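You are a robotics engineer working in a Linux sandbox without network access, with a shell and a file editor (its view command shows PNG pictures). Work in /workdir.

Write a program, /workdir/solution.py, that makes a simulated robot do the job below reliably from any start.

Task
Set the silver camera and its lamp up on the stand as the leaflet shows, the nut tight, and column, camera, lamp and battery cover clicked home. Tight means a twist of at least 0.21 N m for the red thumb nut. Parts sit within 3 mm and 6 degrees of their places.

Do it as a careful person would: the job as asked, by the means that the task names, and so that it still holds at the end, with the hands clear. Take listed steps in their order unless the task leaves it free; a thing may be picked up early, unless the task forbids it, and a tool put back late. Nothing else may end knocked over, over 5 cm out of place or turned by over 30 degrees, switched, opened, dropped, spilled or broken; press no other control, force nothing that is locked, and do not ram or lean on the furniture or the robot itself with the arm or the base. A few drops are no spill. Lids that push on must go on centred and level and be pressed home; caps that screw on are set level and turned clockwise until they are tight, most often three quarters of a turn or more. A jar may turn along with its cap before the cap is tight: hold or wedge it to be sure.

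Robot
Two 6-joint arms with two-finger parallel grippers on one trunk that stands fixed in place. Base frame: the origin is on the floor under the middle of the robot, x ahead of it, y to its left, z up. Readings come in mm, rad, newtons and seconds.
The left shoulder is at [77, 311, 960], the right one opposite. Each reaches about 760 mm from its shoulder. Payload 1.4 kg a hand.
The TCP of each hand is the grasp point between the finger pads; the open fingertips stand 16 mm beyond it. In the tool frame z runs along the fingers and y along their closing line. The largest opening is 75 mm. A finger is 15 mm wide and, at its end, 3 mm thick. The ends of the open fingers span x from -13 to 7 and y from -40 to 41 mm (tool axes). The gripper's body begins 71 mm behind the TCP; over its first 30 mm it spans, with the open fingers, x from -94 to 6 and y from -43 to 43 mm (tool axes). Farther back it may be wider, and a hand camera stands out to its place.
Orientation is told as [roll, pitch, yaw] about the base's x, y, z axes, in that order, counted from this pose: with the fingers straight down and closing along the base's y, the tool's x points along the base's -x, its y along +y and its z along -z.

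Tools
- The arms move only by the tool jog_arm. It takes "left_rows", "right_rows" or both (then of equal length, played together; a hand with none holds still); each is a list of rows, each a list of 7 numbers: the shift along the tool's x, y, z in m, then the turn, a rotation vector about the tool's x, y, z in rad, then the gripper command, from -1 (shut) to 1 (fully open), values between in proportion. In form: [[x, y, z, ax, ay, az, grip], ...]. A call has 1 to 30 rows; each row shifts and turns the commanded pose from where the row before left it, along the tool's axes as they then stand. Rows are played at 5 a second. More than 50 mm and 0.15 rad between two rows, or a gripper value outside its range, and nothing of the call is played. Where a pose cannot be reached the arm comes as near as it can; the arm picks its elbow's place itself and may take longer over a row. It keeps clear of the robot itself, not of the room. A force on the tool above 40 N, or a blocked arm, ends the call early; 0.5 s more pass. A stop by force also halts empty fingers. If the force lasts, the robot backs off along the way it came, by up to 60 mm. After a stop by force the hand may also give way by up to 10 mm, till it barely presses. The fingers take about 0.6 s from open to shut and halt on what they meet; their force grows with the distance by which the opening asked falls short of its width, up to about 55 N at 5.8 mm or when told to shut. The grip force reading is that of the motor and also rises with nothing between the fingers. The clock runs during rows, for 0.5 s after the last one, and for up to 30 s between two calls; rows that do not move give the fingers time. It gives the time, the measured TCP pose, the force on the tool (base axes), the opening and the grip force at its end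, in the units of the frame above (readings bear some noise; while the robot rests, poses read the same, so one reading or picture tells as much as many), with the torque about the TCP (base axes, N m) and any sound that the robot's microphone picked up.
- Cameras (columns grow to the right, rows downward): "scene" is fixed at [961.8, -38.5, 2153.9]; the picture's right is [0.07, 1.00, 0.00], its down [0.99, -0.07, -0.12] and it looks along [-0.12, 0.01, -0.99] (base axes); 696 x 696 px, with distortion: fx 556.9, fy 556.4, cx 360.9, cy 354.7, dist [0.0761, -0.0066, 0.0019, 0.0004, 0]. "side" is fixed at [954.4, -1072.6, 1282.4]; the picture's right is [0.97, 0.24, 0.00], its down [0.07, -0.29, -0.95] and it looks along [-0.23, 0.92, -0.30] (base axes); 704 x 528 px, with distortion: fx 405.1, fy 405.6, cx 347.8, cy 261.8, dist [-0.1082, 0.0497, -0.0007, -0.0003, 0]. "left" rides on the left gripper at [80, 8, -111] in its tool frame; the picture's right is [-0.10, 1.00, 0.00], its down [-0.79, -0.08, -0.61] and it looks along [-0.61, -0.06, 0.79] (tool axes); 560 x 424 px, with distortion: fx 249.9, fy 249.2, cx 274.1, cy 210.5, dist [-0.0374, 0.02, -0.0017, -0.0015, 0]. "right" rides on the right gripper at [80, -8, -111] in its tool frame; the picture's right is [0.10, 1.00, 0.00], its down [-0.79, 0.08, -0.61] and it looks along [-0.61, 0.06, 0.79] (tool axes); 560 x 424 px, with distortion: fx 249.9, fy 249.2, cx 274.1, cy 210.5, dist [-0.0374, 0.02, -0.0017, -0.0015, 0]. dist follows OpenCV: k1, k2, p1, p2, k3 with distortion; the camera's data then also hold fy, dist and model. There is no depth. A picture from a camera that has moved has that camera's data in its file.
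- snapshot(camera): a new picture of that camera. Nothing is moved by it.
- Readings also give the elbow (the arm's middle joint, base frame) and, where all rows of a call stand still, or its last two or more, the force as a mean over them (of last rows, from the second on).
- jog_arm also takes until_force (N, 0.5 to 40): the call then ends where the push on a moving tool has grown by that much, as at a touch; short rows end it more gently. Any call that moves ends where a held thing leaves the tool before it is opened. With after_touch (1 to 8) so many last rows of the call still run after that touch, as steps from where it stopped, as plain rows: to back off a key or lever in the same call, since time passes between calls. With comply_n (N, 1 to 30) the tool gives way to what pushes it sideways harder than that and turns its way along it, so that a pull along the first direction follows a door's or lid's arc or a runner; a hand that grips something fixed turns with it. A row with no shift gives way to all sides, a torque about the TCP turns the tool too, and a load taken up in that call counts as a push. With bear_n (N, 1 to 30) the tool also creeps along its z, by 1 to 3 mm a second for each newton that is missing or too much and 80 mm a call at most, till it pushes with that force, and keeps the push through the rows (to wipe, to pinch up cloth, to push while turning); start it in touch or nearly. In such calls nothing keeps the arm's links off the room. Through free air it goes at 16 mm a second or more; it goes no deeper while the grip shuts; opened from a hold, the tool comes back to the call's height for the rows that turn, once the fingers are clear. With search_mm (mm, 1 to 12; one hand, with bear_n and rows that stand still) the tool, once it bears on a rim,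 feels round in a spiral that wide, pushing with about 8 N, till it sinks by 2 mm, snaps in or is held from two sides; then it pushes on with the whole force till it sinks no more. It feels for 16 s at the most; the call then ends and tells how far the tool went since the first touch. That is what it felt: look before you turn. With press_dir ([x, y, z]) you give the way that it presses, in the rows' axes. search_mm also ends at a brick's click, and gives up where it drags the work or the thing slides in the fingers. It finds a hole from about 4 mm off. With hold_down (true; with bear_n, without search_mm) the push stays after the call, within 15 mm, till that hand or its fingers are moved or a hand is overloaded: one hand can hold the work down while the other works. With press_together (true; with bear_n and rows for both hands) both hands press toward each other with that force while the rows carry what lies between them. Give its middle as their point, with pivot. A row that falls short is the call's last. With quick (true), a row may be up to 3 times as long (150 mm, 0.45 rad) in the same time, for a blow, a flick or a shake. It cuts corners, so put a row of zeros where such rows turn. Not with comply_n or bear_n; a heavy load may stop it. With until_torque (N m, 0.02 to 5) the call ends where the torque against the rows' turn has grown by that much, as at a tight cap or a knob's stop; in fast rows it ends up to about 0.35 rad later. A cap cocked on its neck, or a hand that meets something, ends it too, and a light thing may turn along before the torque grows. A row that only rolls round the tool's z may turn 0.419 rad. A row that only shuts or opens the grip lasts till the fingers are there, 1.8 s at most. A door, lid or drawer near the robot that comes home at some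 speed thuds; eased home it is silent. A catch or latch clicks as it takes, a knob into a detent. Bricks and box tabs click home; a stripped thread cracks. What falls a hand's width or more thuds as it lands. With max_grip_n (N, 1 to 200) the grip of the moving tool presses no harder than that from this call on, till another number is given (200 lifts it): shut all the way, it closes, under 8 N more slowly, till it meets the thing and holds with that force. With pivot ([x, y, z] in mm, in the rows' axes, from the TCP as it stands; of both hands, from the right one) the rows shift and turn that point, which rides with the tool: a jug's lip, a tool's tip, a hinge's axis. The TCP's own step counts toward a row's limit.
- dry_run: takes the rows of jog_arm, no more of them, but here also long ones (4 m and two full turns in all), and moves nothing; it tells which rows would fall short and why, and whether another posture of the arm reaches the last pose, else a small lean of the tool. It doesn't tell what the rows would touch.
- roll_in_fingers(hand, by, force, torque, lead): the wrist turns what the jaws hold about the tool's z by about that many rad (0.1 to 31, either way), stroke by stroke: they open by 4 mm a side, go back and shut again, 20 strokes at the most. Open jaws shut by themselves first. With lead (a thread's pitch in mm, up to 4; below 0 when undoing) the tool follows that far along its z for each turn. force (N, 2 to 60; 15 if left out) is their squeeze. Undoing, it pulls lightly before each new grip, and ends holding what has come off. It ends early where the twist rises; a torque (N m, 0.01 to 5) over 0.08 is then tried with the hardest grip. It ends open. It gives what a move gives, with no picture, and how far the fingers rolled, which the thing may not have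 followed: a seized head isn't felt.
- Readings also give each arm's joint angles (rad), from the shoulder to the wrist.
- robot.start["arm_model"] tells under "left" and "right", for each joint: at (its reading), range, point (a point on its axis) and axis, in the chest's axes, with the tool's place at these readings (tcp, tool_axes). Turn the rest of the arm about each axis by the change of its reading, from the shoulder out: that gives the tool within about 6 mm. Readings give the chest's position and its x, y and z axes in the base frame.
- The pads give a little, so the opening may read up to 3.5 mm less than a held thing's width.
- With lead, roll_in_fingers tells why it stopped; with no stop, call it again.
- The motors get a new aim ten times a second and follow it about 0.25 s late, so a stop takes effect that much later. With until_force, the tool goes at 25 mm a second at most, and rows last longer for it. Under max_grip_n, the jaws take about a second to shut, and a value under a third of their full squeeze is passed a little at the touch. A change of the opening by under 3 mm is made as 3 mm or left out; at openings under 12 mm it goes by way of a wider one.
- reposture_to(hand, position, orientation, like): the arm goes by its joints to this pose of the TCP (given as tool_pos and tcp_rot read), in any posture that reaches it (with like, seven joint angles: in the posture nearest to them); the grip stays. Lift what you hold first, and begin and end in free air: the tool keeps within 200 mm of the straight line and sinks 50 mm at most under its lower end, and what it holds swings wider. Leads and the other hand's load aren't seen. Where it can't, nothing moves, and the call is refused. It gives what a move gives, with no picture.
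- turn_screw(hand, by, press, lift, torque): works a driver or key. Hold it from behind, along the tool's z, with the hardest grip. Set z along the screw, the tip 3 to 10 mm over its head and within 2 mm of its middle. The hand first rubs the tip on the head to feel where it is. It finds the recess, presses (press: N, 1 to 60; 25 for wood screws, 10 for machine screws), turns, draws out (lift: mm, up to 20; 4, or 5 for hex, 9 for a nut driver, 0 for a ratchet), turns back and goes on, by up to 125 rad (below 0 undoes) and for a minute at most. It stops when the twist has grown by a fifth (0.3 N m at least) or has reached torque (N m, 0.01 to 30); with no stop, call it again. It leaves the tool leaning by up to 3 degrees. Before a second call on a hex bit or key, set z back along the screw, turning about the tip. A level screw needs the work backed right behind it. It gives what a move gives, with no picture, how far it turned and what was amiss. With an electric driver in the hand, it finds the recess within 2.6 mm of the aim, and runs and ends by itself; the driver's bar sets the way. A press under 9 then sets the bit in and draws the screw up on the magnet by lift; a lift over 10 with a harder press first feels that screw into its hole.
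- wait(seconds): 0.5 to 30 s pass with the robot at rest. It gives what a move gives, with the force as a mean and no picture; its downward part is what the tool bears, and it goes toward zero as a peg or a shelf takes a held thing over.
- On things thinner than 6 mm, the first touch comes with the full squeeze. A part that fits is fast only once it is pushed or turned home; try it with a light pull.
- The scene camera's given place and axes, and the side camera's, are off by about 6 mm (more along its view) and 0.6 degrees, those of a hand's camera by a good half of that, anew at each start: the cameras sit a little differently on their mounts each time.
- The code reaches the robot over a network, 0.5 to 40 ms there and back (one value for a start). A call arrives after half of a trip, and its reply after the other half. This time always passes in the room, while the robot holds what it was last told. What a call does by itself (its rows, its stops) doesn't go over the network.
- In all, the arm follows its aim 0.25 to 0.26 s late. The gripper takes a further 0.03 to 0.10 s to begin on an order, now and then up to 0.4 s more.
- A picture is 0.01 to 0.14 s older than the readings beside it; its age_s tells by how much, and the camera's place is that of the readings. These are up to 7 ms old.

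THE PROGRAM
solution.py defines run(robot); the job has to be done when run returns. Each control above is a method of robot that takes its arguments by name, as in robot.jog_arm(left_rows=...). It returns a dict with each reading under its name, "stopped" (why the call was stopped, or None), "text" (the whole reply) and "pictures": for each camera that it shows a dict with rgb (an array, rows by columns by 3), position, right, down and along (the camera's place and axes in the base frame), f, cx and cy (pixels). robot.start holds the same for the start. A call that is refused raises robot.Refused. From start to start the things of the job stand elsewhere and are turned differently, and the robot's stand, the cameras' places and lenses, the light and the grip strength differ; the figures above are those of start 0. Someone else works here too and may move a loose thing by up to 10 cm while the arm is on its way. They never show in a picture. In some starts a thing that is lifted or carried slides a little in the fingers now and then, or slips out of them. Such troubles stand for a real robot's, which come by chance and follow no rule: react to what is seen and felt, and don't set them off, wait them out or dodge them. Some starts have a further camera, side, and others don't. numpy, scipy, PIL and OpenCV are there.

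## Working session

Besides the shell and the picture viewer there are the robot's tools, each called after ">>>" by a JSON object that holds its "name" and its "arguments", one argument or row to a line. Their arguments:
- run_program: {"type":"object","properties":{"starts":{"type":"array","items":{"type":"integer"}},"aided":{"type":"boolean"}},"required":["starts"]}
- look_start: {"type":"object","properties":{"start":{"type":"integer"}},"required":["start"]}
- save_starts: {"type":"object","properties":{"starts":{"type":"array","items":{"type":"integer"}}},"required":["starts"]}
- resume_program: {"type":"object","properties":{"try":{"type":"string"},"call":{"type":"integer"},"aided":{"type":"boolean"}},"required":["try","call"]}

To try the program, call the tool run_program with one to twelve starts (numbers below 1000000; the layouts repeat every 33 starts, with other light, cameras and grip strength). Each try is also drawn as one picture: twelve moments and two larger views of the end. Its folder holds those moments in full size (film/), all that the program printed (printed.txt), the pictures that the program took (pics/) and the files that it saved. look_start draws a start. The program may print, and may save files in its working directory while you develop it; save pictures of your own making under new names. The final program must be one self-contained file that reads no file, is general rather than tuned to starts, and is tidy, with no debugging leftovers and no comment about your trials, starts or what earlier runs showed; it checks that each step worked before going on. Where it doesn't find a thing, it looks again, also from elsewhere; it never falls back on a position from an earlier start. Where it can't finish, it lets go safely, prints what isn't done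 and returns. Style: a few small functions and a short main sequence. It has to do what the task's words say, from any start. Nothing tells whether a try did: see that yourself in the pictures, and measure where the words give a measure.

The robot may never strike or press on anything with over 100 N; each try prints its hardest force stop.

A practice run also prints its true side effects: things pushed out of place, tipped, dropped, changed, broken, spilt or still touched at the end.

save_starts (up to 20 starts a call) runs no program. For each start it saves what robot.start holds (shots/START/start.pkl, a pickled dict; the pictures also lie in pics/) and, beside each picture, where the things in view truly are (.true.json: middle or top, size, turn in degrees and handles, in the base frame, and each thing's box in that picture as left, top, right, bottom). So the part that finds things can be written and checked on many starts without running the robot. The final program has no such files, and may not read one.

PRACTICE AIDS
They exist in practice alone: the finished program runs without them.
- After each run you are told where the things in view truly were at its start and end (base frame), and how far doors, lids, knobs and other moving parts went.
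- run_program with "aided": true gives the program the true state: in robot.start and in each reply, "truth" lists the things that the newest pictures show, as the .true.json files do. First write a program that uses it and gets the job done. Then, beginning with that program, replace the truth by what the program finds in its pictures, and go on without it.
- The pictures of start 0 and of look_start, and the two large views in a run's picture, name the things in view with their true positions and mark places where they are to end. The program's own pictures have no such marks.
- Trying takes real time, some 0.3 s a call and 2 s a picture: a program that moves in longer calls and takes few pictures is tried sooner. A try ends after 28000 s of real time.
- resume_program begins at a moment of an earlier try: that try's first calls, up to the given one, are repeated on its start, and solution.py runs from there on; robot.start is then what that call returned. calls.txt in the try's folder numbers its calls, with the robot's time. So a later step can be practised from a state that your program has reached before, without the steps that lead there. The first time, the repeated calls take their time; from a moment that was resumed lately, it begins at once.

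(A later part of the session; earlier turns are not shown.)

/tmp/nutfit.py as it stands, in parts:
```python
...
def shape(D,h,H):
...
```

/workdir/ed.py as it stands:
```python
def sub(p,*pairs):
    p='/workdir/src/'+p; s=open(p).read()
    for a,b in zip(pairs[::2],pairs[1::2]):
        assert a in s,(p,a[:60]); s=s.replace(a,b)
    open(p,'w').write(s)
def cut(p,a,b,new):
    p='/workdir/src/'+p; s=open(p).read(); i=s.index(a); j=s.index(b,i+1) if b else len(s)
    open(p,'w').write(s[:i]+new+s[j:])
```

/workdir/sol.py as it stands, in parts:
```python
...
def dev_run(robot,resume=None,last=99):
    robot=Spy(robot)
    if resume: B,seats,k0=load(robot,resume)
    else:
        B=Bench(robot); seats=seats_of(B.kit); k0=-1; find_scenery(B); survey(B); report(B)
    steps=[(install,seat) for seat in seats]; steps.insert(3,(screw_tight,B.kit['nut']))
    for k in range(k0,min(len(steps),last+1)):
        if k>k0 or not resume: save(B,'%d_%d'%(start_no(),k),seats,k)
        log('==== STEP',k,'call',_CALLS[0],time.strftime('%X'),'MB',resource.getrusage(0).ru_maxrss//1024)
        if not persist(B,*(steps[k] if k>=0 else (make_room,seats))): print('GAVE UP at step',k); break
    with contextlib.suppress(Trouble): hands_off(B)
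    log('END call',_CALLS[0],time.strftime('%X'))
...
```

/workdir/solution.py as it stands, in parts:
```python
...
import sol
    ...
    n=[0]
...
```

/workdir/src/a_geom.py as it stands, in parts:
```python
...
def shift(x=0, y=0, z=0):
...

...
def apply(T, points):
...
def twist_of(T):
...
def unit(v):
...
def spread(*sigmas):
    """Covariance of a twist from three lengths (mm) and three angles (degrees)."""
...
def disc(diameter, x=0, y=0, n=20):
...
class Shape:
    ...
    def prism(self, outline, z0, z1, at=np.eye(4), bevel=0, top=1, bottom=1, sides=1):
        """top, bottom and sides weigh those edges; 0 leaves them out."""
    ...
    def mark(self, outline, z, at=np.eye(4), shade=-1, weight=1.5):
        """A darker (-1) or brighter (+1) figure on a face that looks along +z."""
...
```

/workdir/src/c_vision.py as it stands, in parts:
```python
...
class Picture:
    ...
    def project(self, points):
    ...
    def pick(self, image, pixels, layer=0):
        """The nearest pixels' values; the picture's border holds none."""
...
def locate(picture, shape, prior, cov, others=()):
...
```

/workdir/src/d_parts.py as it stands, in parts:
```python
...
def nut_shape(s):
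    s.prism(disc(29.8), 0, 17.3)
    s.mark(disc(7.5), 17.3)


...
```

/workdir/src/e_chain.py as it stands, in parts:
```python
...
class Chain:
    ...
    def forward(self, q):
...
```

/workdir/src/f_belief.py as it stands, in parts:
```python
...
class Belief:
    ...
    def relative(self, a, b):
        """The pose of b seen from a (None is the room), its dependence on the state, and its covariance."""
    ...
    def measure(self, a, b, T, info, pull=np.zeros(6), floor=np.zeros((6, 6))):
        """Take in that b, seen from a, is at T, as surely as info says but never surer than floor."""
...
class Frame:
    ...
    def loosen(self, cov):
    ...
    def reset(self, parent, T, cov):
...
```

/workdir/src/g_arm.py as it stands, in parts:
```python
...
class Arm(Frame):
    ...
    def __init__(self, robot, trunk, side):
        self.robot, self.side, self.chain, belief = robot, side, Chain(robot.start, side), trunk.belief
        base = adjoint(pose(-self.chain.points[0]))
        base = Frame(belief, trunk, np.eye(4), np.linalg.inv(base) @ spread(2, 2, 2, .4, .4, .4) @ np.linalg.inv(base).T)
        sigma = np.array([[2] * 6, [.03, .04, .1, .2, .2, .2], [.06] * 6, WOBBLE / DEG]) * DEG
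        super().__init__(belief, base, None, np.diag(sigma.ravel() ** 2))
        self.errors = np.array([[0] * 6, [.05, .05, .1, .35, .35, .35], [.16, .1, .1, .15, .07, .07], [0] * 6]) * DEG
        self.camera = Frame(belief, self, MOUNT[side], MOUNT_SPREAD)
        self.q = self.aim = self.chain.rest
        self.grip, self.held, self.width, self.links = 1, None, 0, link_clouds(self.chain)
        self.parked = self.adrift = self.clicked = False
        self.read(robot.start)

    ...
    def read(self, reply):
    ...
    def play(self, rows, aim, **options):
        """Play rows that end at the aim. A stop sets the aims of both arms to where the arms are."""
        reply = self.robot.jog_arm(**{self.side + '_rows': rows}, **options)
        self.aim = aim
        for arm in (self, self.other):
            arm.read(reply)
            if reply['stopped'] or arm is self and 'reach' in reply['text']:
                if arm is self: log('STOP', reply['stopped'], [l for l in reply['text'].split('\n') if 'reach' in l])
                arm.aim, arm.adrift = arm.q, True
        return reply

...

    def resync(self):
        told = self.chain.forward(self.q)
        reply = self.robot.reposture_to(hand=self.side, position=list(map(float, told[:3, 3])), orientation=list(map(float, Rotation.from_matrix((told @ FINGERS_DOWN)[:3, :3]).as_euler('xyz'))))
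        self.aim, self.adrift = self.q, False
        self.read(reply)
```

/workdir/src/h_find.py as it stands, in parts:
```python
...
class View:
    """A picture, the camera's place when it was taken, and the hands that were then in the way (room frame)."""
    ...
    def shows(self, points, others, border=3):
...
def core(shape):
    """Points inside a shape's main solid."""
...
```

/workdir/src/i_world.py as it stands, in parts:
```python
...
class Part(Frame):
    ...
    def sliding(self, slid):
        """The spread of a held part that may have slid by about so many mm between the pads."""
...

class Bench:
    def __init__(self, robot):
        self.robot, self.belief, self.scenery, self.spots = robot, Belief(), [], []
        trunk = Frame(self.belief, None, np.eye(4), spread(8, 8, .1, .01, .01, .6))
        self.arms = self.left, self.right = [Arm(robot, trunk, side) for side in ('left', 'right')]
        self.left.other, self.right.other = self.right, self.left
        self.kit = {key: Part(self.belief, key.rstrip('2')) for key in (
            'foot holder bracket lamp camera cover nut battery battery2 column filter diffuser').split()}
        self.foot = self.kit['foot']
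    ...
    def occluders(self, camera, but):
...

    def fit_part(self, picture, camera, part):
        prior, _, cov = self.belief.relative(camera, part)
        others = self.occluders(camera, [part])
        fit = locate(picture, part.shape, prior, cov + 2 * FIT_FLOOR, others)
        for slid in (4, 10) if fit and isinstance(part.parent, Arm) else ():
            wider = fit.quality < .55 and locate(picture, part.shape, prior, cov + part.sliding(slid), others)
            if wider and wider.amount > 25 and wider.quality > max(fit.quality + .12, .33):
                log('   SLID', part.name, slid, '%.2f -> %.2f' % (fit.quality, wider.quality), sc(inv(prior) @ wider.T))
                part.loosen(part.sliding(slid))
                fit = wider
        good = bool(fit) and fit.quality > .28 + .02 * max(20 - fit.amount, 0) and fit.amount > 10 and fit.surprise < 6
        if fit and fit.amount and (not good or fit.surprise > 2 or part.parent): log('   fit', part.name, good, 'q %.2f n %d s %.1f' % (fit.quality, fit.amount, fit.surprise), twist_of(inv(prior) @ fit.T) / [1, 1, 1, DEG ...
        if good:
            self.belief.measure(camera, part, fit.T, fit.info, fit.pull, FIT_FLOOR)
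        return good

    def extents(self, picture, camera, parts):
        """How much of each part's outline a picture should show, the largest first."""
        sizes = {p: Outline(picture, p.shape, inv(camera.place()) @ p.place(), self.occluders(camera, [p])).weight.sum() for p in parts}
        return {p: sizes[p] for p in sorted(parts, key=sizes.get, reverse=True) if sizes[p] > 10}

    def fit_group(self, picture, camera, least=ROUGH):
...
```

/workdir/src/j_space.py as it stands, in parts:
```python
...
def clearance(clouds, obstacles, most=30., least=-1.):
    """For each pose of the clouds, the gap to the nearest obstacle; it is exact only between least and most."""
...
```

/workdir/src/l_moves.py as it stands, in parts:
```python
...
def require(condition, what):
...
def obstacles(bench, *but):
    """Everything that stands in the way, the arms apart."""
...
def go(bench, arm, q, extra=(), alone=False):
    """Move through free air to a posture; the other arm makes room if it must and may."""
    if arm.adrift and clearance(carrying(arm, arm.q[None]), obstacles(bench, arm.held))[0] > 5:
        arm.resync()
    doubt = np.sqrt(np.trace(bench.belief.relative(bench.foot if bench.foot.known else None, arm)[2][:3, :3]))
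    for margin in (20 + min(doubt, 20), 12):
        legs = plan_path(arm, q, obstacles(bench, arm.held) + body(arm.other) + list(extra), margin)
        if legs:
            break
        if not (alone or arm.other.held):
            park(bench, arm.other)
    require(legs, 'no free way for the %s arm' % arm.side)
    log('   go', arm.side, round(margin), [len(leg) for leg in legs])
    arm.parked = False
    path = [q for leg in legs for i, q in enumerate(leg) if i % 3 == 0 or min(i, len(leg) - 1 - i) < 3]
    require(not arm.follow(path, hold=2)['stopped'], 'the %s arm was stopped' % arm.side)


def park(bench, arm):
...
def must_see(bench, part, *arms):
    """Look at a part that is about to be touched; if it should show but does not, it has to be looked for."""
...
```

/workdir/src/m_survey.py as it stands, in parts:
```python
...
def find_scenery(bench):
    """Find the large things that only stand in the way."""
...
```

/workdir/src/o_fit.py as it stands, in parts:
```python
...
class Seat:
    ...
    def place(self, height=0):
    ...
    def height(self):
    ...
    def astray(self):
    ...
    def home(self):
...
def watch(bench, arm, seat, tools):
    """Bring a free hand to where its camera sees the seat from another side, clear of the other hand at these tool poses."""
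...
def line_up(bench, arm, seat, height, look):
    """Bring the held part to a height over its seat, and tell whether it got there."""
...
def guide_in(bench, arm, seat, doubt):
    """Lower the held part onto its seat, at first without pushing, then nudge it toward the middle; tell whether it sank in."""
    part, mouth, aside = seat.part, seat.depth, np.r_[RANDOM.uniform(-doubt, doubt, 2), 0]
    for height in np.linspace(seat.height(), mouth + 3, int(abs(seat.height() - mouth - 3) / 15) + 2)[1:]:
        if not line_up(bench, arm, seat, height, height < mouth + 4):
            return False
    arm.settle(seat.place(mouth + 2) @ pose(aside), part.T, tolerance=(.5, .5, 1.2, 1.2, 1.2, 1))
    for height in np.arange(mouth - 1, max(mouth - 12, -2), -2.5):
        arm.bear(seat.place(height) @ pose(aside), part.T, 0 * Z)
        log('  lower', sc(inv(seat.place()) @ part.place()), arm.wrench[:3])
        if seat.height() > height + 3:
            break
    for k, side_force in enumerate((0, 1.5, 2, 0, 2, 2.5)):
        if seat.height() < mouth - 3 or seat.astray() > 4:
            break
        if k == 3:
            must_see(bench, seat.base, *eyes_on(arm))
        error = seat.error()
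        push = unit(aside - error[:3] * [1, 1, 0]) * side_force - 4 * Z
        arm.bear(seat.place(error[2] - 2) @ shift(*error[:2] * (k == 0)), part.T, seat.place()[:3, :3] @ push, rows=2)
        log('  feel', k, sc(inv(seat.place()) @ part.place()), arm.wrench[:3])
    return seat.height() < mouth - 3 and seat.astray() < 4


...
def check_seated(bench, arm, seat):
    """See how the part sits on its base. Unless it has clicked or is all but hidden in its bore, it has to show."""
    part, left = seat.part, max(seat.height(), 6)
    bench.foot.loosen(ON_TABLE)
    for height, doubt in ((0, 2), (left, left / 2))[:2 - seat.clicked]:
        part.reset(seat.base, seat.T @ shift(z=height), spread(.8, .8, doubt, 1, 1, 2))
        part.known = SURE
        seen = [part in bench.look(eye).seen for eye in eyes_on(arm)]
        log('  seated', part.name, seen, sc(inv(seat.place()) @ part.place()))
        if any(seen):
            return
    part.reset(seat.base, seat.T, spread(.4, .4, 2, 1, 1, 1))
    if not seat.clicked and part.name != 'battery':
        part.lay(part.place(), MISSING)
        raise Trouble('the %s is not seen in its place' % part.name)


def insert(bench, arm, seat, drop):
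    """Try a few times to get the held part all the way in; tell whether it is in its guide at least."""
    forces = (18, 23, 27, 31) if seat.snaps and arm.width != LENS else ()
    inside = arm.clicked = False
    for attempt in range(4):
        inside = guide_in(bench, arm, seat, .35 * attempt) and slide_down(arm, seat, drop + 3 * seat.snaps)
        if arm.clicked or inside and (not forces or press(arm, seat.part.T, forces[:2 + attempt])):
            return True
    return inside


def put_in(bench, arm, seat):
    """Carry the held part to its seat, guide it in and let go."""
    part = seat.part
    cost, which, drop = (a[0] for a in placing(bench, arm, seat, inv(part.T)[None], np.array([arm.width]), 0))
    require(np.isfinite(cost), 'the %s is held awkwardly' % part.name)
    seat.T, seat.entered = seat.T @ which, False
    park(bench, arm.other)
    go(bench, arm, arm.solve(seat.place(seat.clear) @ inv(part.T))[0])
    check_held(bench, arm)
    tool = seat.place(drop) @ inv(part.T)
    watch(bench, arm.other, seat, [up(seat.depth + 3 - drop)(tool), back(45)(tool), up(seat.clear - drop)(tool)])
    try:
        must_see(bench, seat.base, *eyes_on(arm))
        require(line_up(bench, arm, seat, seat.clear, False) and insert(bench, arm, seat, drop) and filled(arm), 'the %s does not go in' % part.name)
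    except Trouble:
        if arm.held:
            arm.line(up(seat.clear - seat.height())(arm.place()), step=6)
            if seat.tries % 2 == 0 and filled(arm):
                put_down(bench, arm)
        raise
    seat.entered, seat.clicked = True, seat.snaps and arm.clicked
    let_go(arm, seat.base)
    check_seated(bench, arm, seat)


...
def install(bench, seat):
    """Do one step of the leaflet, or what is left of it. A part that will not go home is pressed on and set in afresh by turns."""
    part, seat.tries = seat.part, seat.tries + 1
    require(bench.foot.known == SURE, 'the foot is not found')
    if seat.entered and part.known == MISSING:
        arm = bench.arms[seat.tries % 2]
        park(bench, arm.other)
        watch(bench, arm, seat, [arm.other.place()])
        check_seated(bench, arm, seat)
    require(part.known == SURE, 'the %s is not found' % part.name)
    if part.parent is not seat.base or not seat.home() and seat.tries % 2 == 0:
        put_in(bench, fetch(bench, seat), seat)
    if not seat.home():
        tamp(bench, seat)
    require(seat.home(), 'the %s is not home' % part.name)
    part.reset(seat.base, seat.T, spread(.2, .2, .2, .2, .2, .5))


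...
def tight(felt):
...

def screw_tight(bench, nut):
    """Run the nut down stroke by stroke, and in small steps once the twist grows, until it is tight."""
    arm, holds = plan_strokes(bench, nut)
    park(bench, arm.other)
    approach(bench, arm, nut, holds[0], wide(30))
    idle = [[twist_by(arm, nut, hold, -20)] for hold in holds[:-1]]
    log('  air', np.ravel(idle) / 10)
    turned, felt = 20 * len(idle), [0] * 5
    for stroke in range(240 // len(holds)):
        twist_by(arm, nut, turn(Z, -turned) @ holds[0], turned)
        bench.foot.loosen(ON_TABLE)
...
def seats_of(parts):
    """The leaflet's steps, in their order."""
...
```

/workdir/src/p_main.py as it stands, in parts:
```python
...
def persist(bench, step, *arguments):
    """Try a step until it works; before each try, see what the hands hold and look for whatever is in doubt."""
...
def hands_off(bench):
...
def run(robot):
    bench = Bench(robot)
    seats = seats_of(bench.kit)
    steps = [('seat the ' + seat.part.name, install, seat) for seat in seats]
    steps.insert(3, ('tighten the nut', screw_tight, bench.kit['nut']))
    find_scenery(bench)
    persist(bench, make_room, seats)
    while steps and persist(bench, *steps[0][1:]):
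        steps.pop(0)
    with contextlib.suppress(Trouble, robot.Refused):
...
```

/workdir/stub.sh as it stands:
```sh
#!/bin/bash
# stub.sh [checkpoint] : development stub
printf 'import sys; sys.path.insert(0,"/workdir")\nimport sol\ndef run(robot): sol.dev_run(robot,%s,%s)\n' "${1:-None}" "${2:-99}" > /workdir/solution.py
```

```bash
cd /workdir && cat src/k_grasp.py src/n_route.py
```

```text
# ---------------------------------------------------------------- grasps

PAD = np.array([(x, 0, z) for z in np.arange(-12, 16.5, 2) for x in np.arange(6, -26, -2) if x > -9.4 - .7 * (11 - z)])
FINGERTIP = shift(z=-12)

# For each part: the axis that the fingers close along, the width there, and places for the fingertips.
HOLDS = {
    'column': [(X, 22, [(0, 0, z) for z in (25, 55, 78, 90)]), (Y, 16, [(0, 0, z) for z in (25, 55, 78, 90)])],
    'bracket': [(Y, 36, [(x, 0, z) for x in (0, -14, 14, -32, 32) for z in (1, 9)]),
                (Z, 9, [(x, y, 4.5) for x in (-28, 28) for y in (-3, 3)])],
    'nut': [(X, 30, [(0, y, 10) for y in (-4, 0, 4)])],
    'lamp': [(X, 69.5, [(0, y, z) for y in (1, 6) for z in (20, 40, 52, 58)]),
             (Y, 29, [(x, .4, z) for x in (-12, -6, 0, 6, 12) for z in (50, 57)]),
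             (Z, 70, [(x, y, 35) for x in (-24, 0, 24) for y in (-4, 2)])],
    'camera': [(Y, 31, [(-18, 0, 44), (-18, 0, 36), (-25, 0, 42), (-30, 0, 30), (40, 0, 45)]),
               (Z, 57.7, [(x, y, 28.8) for x in (-16, 0, 16, 30) for y in (-4, 2)])],
    'cover': [(Y, 26, [(x, 0, z) for x in (-16, -5, 0, 5, 16) for z in (7.3, 9.3)]),
              (X, 58, [(0, y, z) for y in (-4, 0, 4) for z in (7.3, 9.3)]), (Z, 13.6, [(x, 0, 6.8) for x in (-16, 0, 16)])],
    'battery': [(X, 14, [(0, y, z) for y in (0, 3) for z in (10, 24, 34, 39)])],
    'filter': [(Y, 3, [(-3, 0, 73), (3, 0, 73), (-22, 0, 50), (22, 0, 50)]), (X, 21, [(0, y, 73) for y in (-3, 3)]), (X, 64, [(0, 0, 35)])],
    'diffuser': [(Y, 3, [(-3, 0, 88), (3, 0, 88), (-22, 0, 50), (22, 0, 50)]), (X, 21, [(0, y, 86) for y in (-3, 3)]), (X, 64, [(0, 0, 35)])],
}
LENS = 32.7
LAST_RESORT = {'camera': [(rotation(Y * a * DEG) @ X, LENS, [(11.7, y, 27.3) for y in (-25.8, -27.5)]) for a in range(0, 180, 15)]}
ROUND = {'nut': 18, 'battery': 18}
SYMMETRY = {'column': 2, 'cover': 2, 'filter': 2, 'diffuser': 2, **ROUND}


def turns_of(name):
    """The turns about its own axis that leave a part looking the same."""
    count = SYMMETRY.get(name, 1)
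    return np.array([turn(Z, 360 * k / count) for k in range(count)])


class Grasps:
    """Ways to hold a part: tool poses in the part's frame, with the width held and a cost for a poor hold."""

    def __init__(self, name, desperate):
        shape, found = SHAPES[name], []
        for axis, width, tips in HOLDS[name] + LAST_RESORT.get(name, []) * desperate:
            across = X if axis is Y else Y
            frames = [pose(tip, np.c_[np.cross(way * axis, across), way * axis, across]) @ turn(Y, a) @ FINGERTIP
                      for tip in tips for way in (1, -1) for a in np.arange(0, 360, 7.5)]
            found += [(T, width) for T in frames]
        T, width = map(np.array, zip(*found))
        part = [(shape, np.eye(4))]
        free = np.min([clearance(hand_clouds('left', T @ shift(z=-back), wide(width)), part, 4) for back in (0, 15, 35)], 0)
        fits = (free > 1) & (clearance(hand_clouds('left', T, width + 2), part, 4) > .3)
        fits[fits] = clearance(hand_clouds('left', T[fits] @ shift(z=-33), wide(width[fits]) - 14), part, 4) > 2
        T, width, free = (a[fits] for a in (T, width, free))
        pads = [(PAD + Y * side * width[:, None, None] / 2) @ T[:, :3, :3].transpose(0, 2, 1) + T[:, None, :3, 3] for side in (1, -1)]
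        touch = np.all([shape.gap(p.reshape(-1, 3)).reshape(len(T), -1) < 1.2 for p in pads], 0)
        area = touch.sum(1)
        centre = np.einsum('nk,nki->ni', touch, (pads[0] + pads[1]) / 2) / area.clip(min=1)[:, None]
        cost = 2.5 / np.sqrt(area.clip(min=1)) + .1 * (4 - free) + .9 * (width > 65) + .015 * np.linalg.norm(centre[:, :2], axis=1)
        self.T, self.width, self.centre, self.cost = (a[area >= 4] for a in (T, width, centre, cost))


def wide(width):
    """The opening with which to come at a part."""
    return np.minimum(np.maximum(width + 16, 22), 75)


def eased(width):
    """The opening with which to leave a part."""
    return np.minimum(np.maximum(width + 9, 14), 75)


GRASPS = functools.lru_cache(None)(Grasps)


def ease_of(arm, T, opening, moves, obstacles, least=2.4):
    """The cost of having the tool at each pose T, and at these moves from it; infinite without the least gap (mm)."""
    poses = [move(T) for move in moves]
    postures, slack = map(np.array, zip(*[arm.solve(P) for P in poses]))
    cost = np.where(slack.min(0) > .025 + .02 * least, 2 * (.25 - slack.min(0)).clip(min=0), np.inf)
    gap = np.full(len(T), 12.)
    for q in postures:
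        ok = np.isfinite(cost) & (gap > least)
        gap[ok] = np.minimum(gap[ok], clearance(arm_clouds(arm, q[ok], opening[ok]), obstacles, 12, least))
    return np.where(gap > least, cost + .04 * (12 - gap), np.inf)


def back(distance):
    return lambda T: T @ shift(z=-distance)


def up(distance):
    return lambda T: shift(z=distance) @ T
# ---------------------------------------------------------------- from where a part lies to its seat, by one hand or both

MEETINGS = np.array([pose(p, R) for p, R in zip(RANDOM.uniform([330, -90, 990], [450, 90, 1110], (6000, 3)),
                                               Rotation.random(6000, random_state=0).as_matrix())])
POKES = np.array([turn(Z, azimuth) @ turn(Y, -tilt) @ FINGERS_DOWN @ shift(z=-16) for azimuth in range(-180, 180, 15) for tilt in (0, 20, 40, 55)])
first_item = operator.itemgetter(0)


def picking(arm, place, T, width, others):
    return ease_of(arm, place @ T, wide(width), [back(0), back(45), up(35)], others)


def ways_to_take(bench, name, place, others):
    """The holds with which a part at this place can be picked up, the best first."""
    grasps, turns, ways = GRASPS(name, False), turns_of(name), []
    T, width, own = (turns[:, None] @ grasps.T).reshape(-1, 4, 4), np.tile(grasps.width, len(turns)), np.tile(grasps.cost, len(turns))
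    for arm in bench.arms:
        costs = picking(arm, place, T, width, others) + own
        ways += [(costs[i], Hold(arm, T[i], width[i])) for i in np.flatnonzero(costs < np.inf)]
    return [hold for _, hold in sorted(ways, key=first_item)]


def placing(bench, arm, seat, T, width, least=2.4):
    """For each hold: the cost of seating the part with it, the turn to give the part, and the height to let go at."""
    turns, costs = turns_of(seat.part.name), []
    poses = (seat.place() @ turns[:, None] @ T).reshape(-1, 4, 4)
    for height in seat.drops:
        moves = [up(height), lambda P: up(height)(back(40)(P)), up(seat.clear)]
        costs.append(ease_of(arm, poses, np.tile(eased(width), len(turns)), moves, obstacles(bench, seat.part), least) + .03 * height)
    costs = np.reshape(costs, (-1, len(T)))
    height, which = np.divmod(costs.argmin(0), len(turns))
    return costs.min(0), turns[which], np.array(seat.drops)[height]


def beside(giver, T, width):
    """The cost of each of the other hand's holds while the giver still holds on."""
    side, gaps = giver.arm.other.side, np.full(len(T), 12.)
    for mine, theirs, opening, other_opening in ((0, 0, eased(giver.width), wide(width)), (0, 22, giver.width, wide(width)),
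                                                 (20, 0, eased(giver.width), width), (0, 45, giver.width, wide(width))):
        ok = gaps > 4
        hand = hand_obstacles(giver.arm.side, giver.T @ shift(z=-mine), opening)
        gaps[ok] = np.minimum(gaps[ok], clearance(hand_clouds(side, T[ok] @ shift(z=-theirs), other_opening[ok]), hand, 12, 4))
    return np.where(gaps > 4, .08 * (12 - gaps), np.inf)


def meeting(bench, part, giver, taker):
    """A pose of the part in free air at which both hands can hold it, or None."""
    solved = [hold.arm.solve(MEETINGS @ hold.T @ shift(z=-away)) for hold in (giver, taker) for away in (0, 45)]
    slack = np.min([slack for _, slack in solved], 0)
    for i in [i for i in np.argsort(-slack)[:25] if slack[i] > .15]:
        mine, theirs = (np.array([q[i] for q, _ in pair]) for pair in (solved[:2], solved[2:]))
        links = arm_obstacles(giver.arm, mine[0], giver.width)[-3:]
        if (clearance(arm_clouds(giver.arm, mine, 75), obstacles(bench, part)).min() > 25
                and clearance(arm_clouds(taker.arm, theirs, 75), obstacles(bench, part) + links).min() > 25):
            return MEETINGS[i]
    return None


def likeliest(costs, count):
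    """The indices of some of the cheapest options, shuffled a little so that they differ."""
    return [i for i in np.argsort(costs + RANDOM.uniform(0, .25, len(costs)))[:count] if np.isfinite(costs[i])]


def plan_route(bench, seat):
    """The holds, one after the other, by which a part gets to its seat (it may be in a hand already), or None."""
    name = seat.part.name
    return route_by(bench, seat, GRASPS(name, False)) or name in LAST_RESORT and route_by(bench, seat, GRASPS(name, True))


def route_by(bench, seat, grasps):
    part = seat.part
    turns = turns_of(part.name)
    T, width, own = (turns[:, None] @ grasps.T).reshape(-1, 4, 4), np.tile(grasps.width, len(turns)), np.tile(grasps.cost, len(turns))
    ends = {arm: np.tile(placing(bench, arm, seat, grasps.T, grasps.width)[0], len(turns)) for arm in bench.arms}

    def onward(giver, hand_overs):
        costs = own + (ends[giver.arm.other] if hand_overs == 1 else 0)
        some = np.array(likeliest(costs, 500), int)
        costs = costs[some] + beside(giver, T[some], width[some])
        for k in likeliest(costs, 12):
            taker = Hold(giver.arm.other, T[some[k]], width[some[k]])
            place = meeting(bench, part, giver, taker)
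            rest = None if place is None else onward(taker, 1) if hand_overs > 1 else (0, [])
            if rest:
                return costs[k] + rest[0] + .7, [taker._replace(meeting=place)] + rest[1]
        return None

    routes, firsts = [], []
    for arm in bench.arms:
        if arm.held is part:
            hold = Hold(arm, inv(part.T), arm.width)
            firsts.append((0, hold))
            routes.append((placing(bench, arm, seat, hold.T[None], np.array([hold.width]), 0)[0][0], [hold]))
        elif arm.other.held is not part:
            costs = picking(arm, part.place(), T, width, obstacles(bench, part)) + own
            firsts += [(costs[i], Hold(arm, T[i], width[i])) for i in likeliest(costs, 14)]
            routes += [(costs[i] + ends[arm][i], [Hold(arm, T[i], width[i])]) for i in [np.argmin(costs + ends[arm])]]
    routes = [route for route in routes if np.isfinite(route[0])]
    for hand_overs in (1, 2):
        if not routes:
            found = ((cost, hold, onward(hold, hand_overs)) for cost, hold in sorted(firsts, key=first_item))
            routes = list(itertools.islice(((cost + rest[0], [hold] + rest[1]) for cost, hold, rest in found if rest), 5))
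    cost, route = min(routes, key=first_item, default=(0, []))
    log('ROUTE', part.name, '%.2f' % cost, *[x for h in route for x in (h.arm.side, h.width, (h.T @ inv(FINGERTIP))[:3, 3], h.T[:3, 2])])
    return route


def pushed(part, point, way):
    """Where a part on the table will be when a point of it has been pushed along the way."""
    T, corners = part.place(), apply(part.place(), part.shape.corners)
    sole = corners[corners[:, 2] < corners[:, 2].min() + 1]
    middle, grip = sole.mean(0), .6 * sole[:, :2].var(0).sum()
    for _ in range(8):
        lever = (point - middle)[:2]
        step = pose(point + way / 8) @ pose(R=rotation(Z * (lever[0] * way[1] - lever[1] * way[0]) / 8 / (grip + lever @ lever))) @ pose(-point)
        T, middle, point = step @ T, apply(step, middle), point + way / 8
    return T


def pushes(part):
    """Points low on the sides of a part, each with the way to push there."""
    corners = apply(part.place(), part.shape.solids[0][1])
    low, high = corners.min(0), corners.max(0)
    first, sides, offsets = (0, 8, [0]) if part.name in ROUND else (heading(part.place()[:3, 0]), 4, [0, -.7, .7])
    for k, offset in itertools.product(range(sides), offsets):
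        ahead, across, _ = turn(Z, first + 360 * k / sides)[:3, :3].T
        lateral = corners @ across
        point = ahead * (corners @ ahead).min() + across * (lateral.mean() + offset * np.ptp(lateral) / 2)
        yield from ((point + Z * (low[2] + min(6, high[2] - low[2])), ahead * length) for length in (25, 42))


def plan_push(bench, part):
    """The arm, the pose of its shut fingers and the push after which the part can best be taken, and the part's new pose."""
    start, options = part.place(), []
    others, nearest = obstacles(bench, part), min(part.centre()[0], bench.foot.centre()[0] - 130)
    for point, way in pushes(part):
        ends = np.array([pushed(part, point, way * share) for share in (.5, 1)])
        if clearance([(PART_CLOUDS[part.name], ends)], others[1:]).min() < 3 or apply(ends[1], part.shape.middle)[0] < nearest:
            continue
        tools = pose(point - 14 * unit(way)) @ POKES
        tools = tools[clearance(hand_clouds('left', pose(5 * unit(way)) @ tools, 0), [(part.shape, start)]) > 0]
        moves = [back(0), back(45), lambda P: pose(way + 7 * unit(way)) @ P]
        cost, arm, tool = min(((costs.min(), arm, tools[costs.argmin()]) for arm in bench.arms if len(tools)
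                               for costs in [ease_of(arm, tools, np.zeros(len(tools)), moves, others)]), key=first_item, default=(np.inf,) * 3)
        if cost < np.inf:
            options.append((cost - np.log(len(ways_to_take(bench, part.name, ends[1], others)) + .1), arm, tool, way + 7 * unit(way), ends[1]))
    require(options, 'no way to bring the %s to its place' % part.name)
    log('PUSH', part.name, [round(o[0], 1) for o in sorted(options, key=first_item)])
    return min(options, key=first_item)[1:]


def nudge(bench, part):
    """Push a part that no hand can take along the table, to where one can."""
    arm, tool, way, end = plan_push(bench, part)
    park(bench, arm.other)
    approach(bench, arm, part, inv(part.place()) @ tool, 0)
    arm.line(pose(way) @ arm.place(), step=4)
    part.lay(end, ROUGH)
    arm.line(pose(-way / 5) @ arm.place() @ shift(z=-40), step=8)


def hand_over(bench, taker):
    giver = taker.arm.other
    part = giver.held
    go(bench, giver, giver.solve(taker.meeting @ inv(part.T))[0])
    check_held(bench, giver)
    grip(bench, taker.arm, part, taker.T, taker.width)
    giver.held = None
    withdraw(giver)
    check_held(bench, taker.arm)
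    park(bench, giver)


def fetch(bench, seat):
    """Get the part into a hand that can seat it, and return that arm."""
    part, route = seat.part, plan_route(bench, seat)
    if not route:
        if isinstance(part.parent, Arm):
            put_down(bench, part.parent)
        elif not part.parent:
            nudge(bench, part)
        raise Trouble('no way to bring the %s to its place' % part.name)
    if not route[0].arm.held:
        pick_up(bench, part, route[0])
    for hold in route[1:]:
        hand_over(bench, hold)
    return route[-1].arm
```

```bash
cd /workdir && sed -i "s#p='/workdir/src/'+p;#p='/workdir/src/'+p.removesuffix('.py')+'.py';#" ed.py && python - <<'E'
from ed import *
sub('d_parts',"""    s.prism(disc(29.8), 0, 17.3)
    s.mark(disc(7.5), 17.3)""","""    s.prism(disc(29.8), 3.8, 16.8)
    s.prism(disc(23), 0, 3.8, top=0)
    s.mark(disc(7.5), 16.8)""")
cut('i_world',"    def fit_part(","    def extents(",'''    def fit_part(self, picture, camera, part):
        """Fit a part and tell whether it is there. One picture tells little of its distance; a held part may have slid."""
        prior, _, cov = self.belief.relative(camera, part)
        others, ray = self.occluders(camera, [part]), np.r_[part.shape.middle - inv(prior)[:3, 3], 0, 0, 0]
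        along = np.outer(unit(ray), unit(ray))
        fit = locate(picture, part.shape, prior, cov + 2 * FIT_FLOOR, others)
        for slid in (4, 10) if fit and isinstance(part.parent, Arm) else ():
            across = np.linalg.inv(np.linalg.inv(cov + part.sliding(slid)) + along * 25 / slid ** 2)
            wider = fit.quality < .5 and locate(picture, part.shape, prior, across, others)
            if wider and wider.amount > 25 and wider.quality > max(fit.quality + .15, .33) and coloured(picture, part, wider.T, others):
                log('   SLID', part.name, slid, '%.2f -> %.2f' % (fit.quality, wider.quality), sc(inv(prior) @ wider.T))
                part.loosen(part.sliding(slid))
                fit = wider
        good = (bool(fit) and fit.quality > .28 + .02 * max(20 - fit.amount, 0) and fit.amount > 10 and fit.surprise < 6
                and coloured(picture, part, fit.T, others))
        if fit and fit.amount and (not good or fit.surprise > 2 or part.parent): log('   fit', part.name, good, 'q %.2f n %d s %.1f' % (fit.quality, fit.amount, fit.surprise), twist_of(inv(prior) @ fit.T) / [1, 1, 1, DEG, DEG, DEG])
        if good:
            self.belief.measure(camera, part, fit.T, fit.info, fit.pull, FIT_FLOOR + along * (ray @ ray) * (.2 / part.shape.radius) ** 2)
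        return good

''')
sub('i_world',"class Bench:",'''def coloured(picture, part, T, others):
    """Whether a red or blue part, at the pose T in the camera's frame, has its colour in the picture."""
    tone, points = KINDS[part.name].tone, apply(T, core(part.shape))
    points = points[View(picture, np.eye(4), []).shows(points, others)]
    return tone not in ('red', 'blue') or len(points) < 4 or picture.pick(picture.tone(tone), picture.project(points)).mean() > .12


class Bench:''')
sub('l_moves',"if arm.adrift and clearance(","if clearance(")
sub('g_arm',"self.parked = self.adrift = self.clicked","self.parked = self.clicked","arm.aim, arm.adrift = arm.q, True","arm.aim = arm.q")
cut('g_arm',"    def resync(",None,'''    def resync(self):
        """Rows are relative, so the robot's aim drifts from ours; set both to where the arm is."""
        told = self.chain.forward(self.q) @ FINGERS_DOWN
        self.aim = self.q
        self.read(self.robot.reposture_to(hand=self.side, position=told[:3, 3].tolist(), like=np.insert(self.q, 2, 0).tolist(),
                                          orientation=Rotation.from_matrix(told[:3, :3]).as_euler('xyz').tolist()))
''')
sub('o_fit',"""        bench.foot.loosen(ON_TABLE)
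        must_see(bench, nut, arm)""","""        arm.resync()
        bench.foot.loosen(ON_TABLE)
        must_see(bench, nut, arm)""",
"""        require(line_up(bench, arm, seat, seat.clear, False) and insert(""","""        line_up(bench, arm, seat, seat.clear, False)
        require(seat.astray() < 8 and insert(""",
"""        if not line_up(bench, arm, seat, height, height < mouth + 4):
""","""        if not any(line_up(bench, arm, seat, height, height < mouth + 4) for _ in range(2)):
""","np.array([arm.width]), 0))","np.array([arm.width]), True))")
sub('k_grasp',"for z in (7.3, 9.3)]","for z in (7.3, 9.3, 11.3)]")
sub('n_route',"T, width, least=2.4):","T, width, held=False):",
'''the turn to give the part, and the height to let go at."""''','''the turn to give the part, and the height to let go at. A hold already taken may be tight."""''',
"moves = [up(height), lambda P","moves = [up(height + 2 * held), lambda P","obstacles(bench, seat.part), least)","obstacles(bench, seat.part), 0 if held else 2.4)",
"np.array([hold.width]), 0)[0][0]","np.array([hold.width]), True)[0][0]")
E
awk '/pic o186/{p=1} p' runs/047_start20/log.txt | grep -v "fit [^c]\|fit column\|fit camera\|group\|settled\|   go \|pic o\|fit cover True" | sed 's/^ *//; s/\(\.[0-9]\)[0-9][0-9]\([] ]\)/\1\2/g; s/-0\.0/0/g; s/0\.0\([] ]\)/0\1/g' | cut -c1-130 | awk '/^(lower|feel|slide)/{n++; if(n>14)next} 1' | head -60
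```

```text
lined 28 [-2.3 0.2 30.4 0.8 -0.2 -0.3] [0.8 0.7 0.9]
lined 20.722879342676777 [0.5 0.1 20 0.2 0.1 -0.2] [0.9 0.8 1.1]
lined 11.0 [-0.3 -1.0 8.5 -1.1 -0.6 -0.2] [0.8 0.5 1.0]
lower [-3.9 0.8 6.8 0 0.3 0.1] [0.8 0.3 1.8]
lower [-3.9 0.9 7.0 0 0.3 0.1] [0.1 0.3 2.3]
lower [-4.1 1.6 2.9 0.2 0.4 0.1] [-0.2 0.5 1.9]
lower [-3.7 1.7 2.9 0.2 0.3 0] [0.9 1.1 0.1]
lined 11.0 [0 -0.2 10.3 0.8 -0.1 -0.7] [0.6 0.4 0.6]
lower [-0.8 -0.8 4.7 -0.5 -0.6 -0.2] [-1.0 -0.5 0.4]
lower [-1.4 -0.4 3.4 -0.4 -0.4 -0.1] [-0.2 -0.1 1.9]
lower [-1.5 1.4 3.7 0.3 0 -0.2] [0.4 -0.3 3.0]
lower [-1.9 1.9 3.8 0.6 0.2 -0.2] [-1.1 1.4 2.6]
slide [-1.9 1.9 3.8 0.6 0.2 -0.2] [-1.1 1.4 2.6]
press 18 [-1.1 -1.1 0.1] [-1.5 1.9 3.8 0.7 -0.2 -0.6]
press 23 [-1.0 -1.2 0.6] [-2.1 1.2 3.8 0.7 -0.3 -1.1]
[1144] jog_arm ['stopped in row 11 (right hand): the arm was blocked; the commanded pose is now the measured one']
STOP stopped in row 11 (right hand): the arm was blocked; the commanded pose is now the measured one []
lined 11.0 [-0.4 -0.4 12.2 0 -0.1 0.2] [0.3 0.3 0.2]
lower [-1.1 2.9 5.9 0.3 0 -0.3] [-2.1 -1.4 0.3]
lower [-0.3 2.3 3.8 -0.1 -0.2 -0.4] [0.6 1.1 2.4]
lower [-0.8 3.9 1.7 0.6 0.2 -0.4] [-0.2 0.5 2.2]
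lower [-0.1 4.4 1.8 0.7 0.2 -0.4] [1.4 1.3 1.4]
lined 11.0 [0.1 0.2 7.6 -0.1 0.3 0.1] [0.7 0.4 1.0]
lower [-1.4 1.9 8.7 0.7 -0.4 0] [-2.1 -2.8 0.5]
TROUBLE the cover does not go in call 1184
ROUTE cover 0.45 right 58.0 [0.5 -1.9 8.0] [0 1.0 0]
watch 199 seen 0.79 across 0.98 [37.6 189.6 -4.4]
fit cover False q 0.37 n 15 s 0.6 [0 0.7 0.6 0.9 0.1 -0.1]
SLID cover 10 0.54 -> 0.67 [0.1 0.3 1.0 64.0 0.2 -1.6]
[1200] jog_arm ['right hand out of reach, approached as far as the arm can: row 1 (row 1: joint 4 at its end (1 is at the shoulder
STOP None ['right hand out of reach, approached as far as the arm can: row 1 (row 1: joint 4 at its end (1 is at the shoulder); sh
lined 28 [3.2 4.5 9.0 -3.1 -2.7 -0.7] [1.1 1.6 1.2]
TROUBLE no room to put the cover down call 1201
ROUTE cover 2.49 right 58.0 [0.3 4.7 4.6] [0 0.6 -0.8] left 26.0 [0 0 9.3] [-0.3 0 1.0] right 58.0 [0 0 9.3] [0 1.0 0]
at grip 22 [0.7 0.3 -0.7 0.2 0.1 -0.1] [-3.1 3.7 -0.7]
gripped cover 25.2 52.5 [-3.8 4.6 -0.3]
[1218] jog_arm ['stopped in row 1 (left hand): the held thing left the tool; the commanded pose is now the measured one']
STOP stopped in row 1 (left hand): the held thing left the tool; the commanded pose is now the measured one []
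TROUBLE the cover has left the fingers call 1219
found cover 0.35 [425.8 196.2 773.1]
judge cover 2 best 3 -9/0.19 -9/0.19 -10/0.18 [420.9 192.6 760]
found cover 0.39 [476.8 231.1 760]
judge cover 4 best 3 -27/0.13 -28/0.13 -31/0.09 [478.1 231.6 760]
found cover 0.32 [320.8 347.9 760]
judge cover 4 best 0 -26/0.13 -37/0.11 -38/0.09 [320.8 347.9 760]
found cover 0.52 [403.3 27.5 773.1]
judge cover 4 best 2 -52/0.10 -52/0.10 -123/0.05 [418.8 22.3 760]
found cover 0.45 [380.5 267.6 760]
judge cover 4 best 0 -24/0.14 -24/0.14 -26/0.14 [380.5 267.6 760]
found cover 0.40 [467.3 167.4 760]
judge cover 4 best 0 -29/0.11 -29/0.11 -30/0.09 [467.3 167.4 760]
found cover 0.44 [495.7 157.1 760]
judge cover 4 best 1 -26/0.12 -30/0.11 -32/0.10 [494.3 157.4 760]
TROUBLE the cover is not found call 1264
found cover 0.43 [416.7 190.6 773.1]
judge cover 2 best 1 -16/0.15 -17/0.15 -21/0.12 [417.6 189.6 760]
found cover 0.37 [476.5 228.3 760]
judge cover 3 best 1 -23/0.12 -24/0.12 -37/0.05 [476.5 226.2 760]
found cover 0.31 [320.6 346.5 760]
judge cover 3 best 0 -23/0.14 -26/0.11 -34/0.08 [320.6 346.5 760]
```

```bash
cd /workdir && python - <<'E'
from ed import *
sub('o_fit','''def screw_tight(bench, nut):
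    """Run the nut down stroke by stroke, and in small steps once the twist grows, until it is tight."""
''','''def fasten(bench, seat):
    """Put the nut on, unless it is seen to be on already, and tighten it."""
    if not (seat.entered and seat.part.parent is seat.base and seat.home()):
        install(bench, seat)
    try:
        screw_tight(bench, seat.part)
    except Trouble:
        look_at_seat(bench, seat)
        raise


def screw_tight(bench, nut):
    """Run the nut down stroke by stroke, and in small steps once the twist grows, until it is tight."""
''',
'''        arm = bench.arms[seat.tries % 2]
        park(bench, arm.other)
        watch(bench, arm, seat, [arm.other.place()])
        check_seated(bench, arm, seat)
''','''        look_at_seat(bench, seat)
''',
'''def insert(bench''','''def look_at_seat(bench, seat):
    """Check once more, from a new side, that a part is in its seat."""
    arm = bench.arms[RANDOM.integers(2)]
    park(bench, arm.other)
    watch(bench, arm, seat, [arm.other.place()])
    check_seated(bench, arm, seat)


def insert(bench''',
'''    part.reset(seat.base, seat.T, spread(.2, .2, .2, .2, .2, .5))
''','''    part.reset(seat.base, seat.T if seat.snaps or part.name != 'nut' else seat.T @ shift(z=min(seat.height(), 0)), spread(.2, .2, .2, .2, .2, .5))
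''')
sub('o_fit',"seat.T if seat.snaps or part.name != 'nut' else seat.T @ shift(z=min(seat.height(), 0))","seat.T @ shift(z=np.clip(seat.height(), -5, 0) if part.name == 'nut' else 0)")
cut('p_main',"    seats = seats_of(bench.kit)\n    steps",None,'''    left = seats_of(bench.kit)
    find_scenery(bench)
    persist(bench, make_room, left)
    while left and persist(bench, fasten if left[0].part.name == 'nut' else install, left[0]):
        left.pop(0)
    with contextlib.suppress(Trouble, robot.Refused):
        hands_off(bench)
    print('Not done: %s.' % ', '.join('the ' + seat.part.name for seat in left) if left else 'The camera and its lamp are set up.')
''')
s=open('sol.py').read()
s=s.replace("steps=[(install,seat) for seat in seats]; steps.insert(3,(screw_tight,B.kit['nut']))","steps=[(install,seat) for seat in seats]; steps.insert(3,(fasten,seats[2]))")
open('sol.py','w').write(s)
E
grep -n "RANDOM =" src/*.py; ./stub.sh; python -c "import sol"
```

```text
src/j_space.py:112:RANDOM = np.random.default_rng(0)
```

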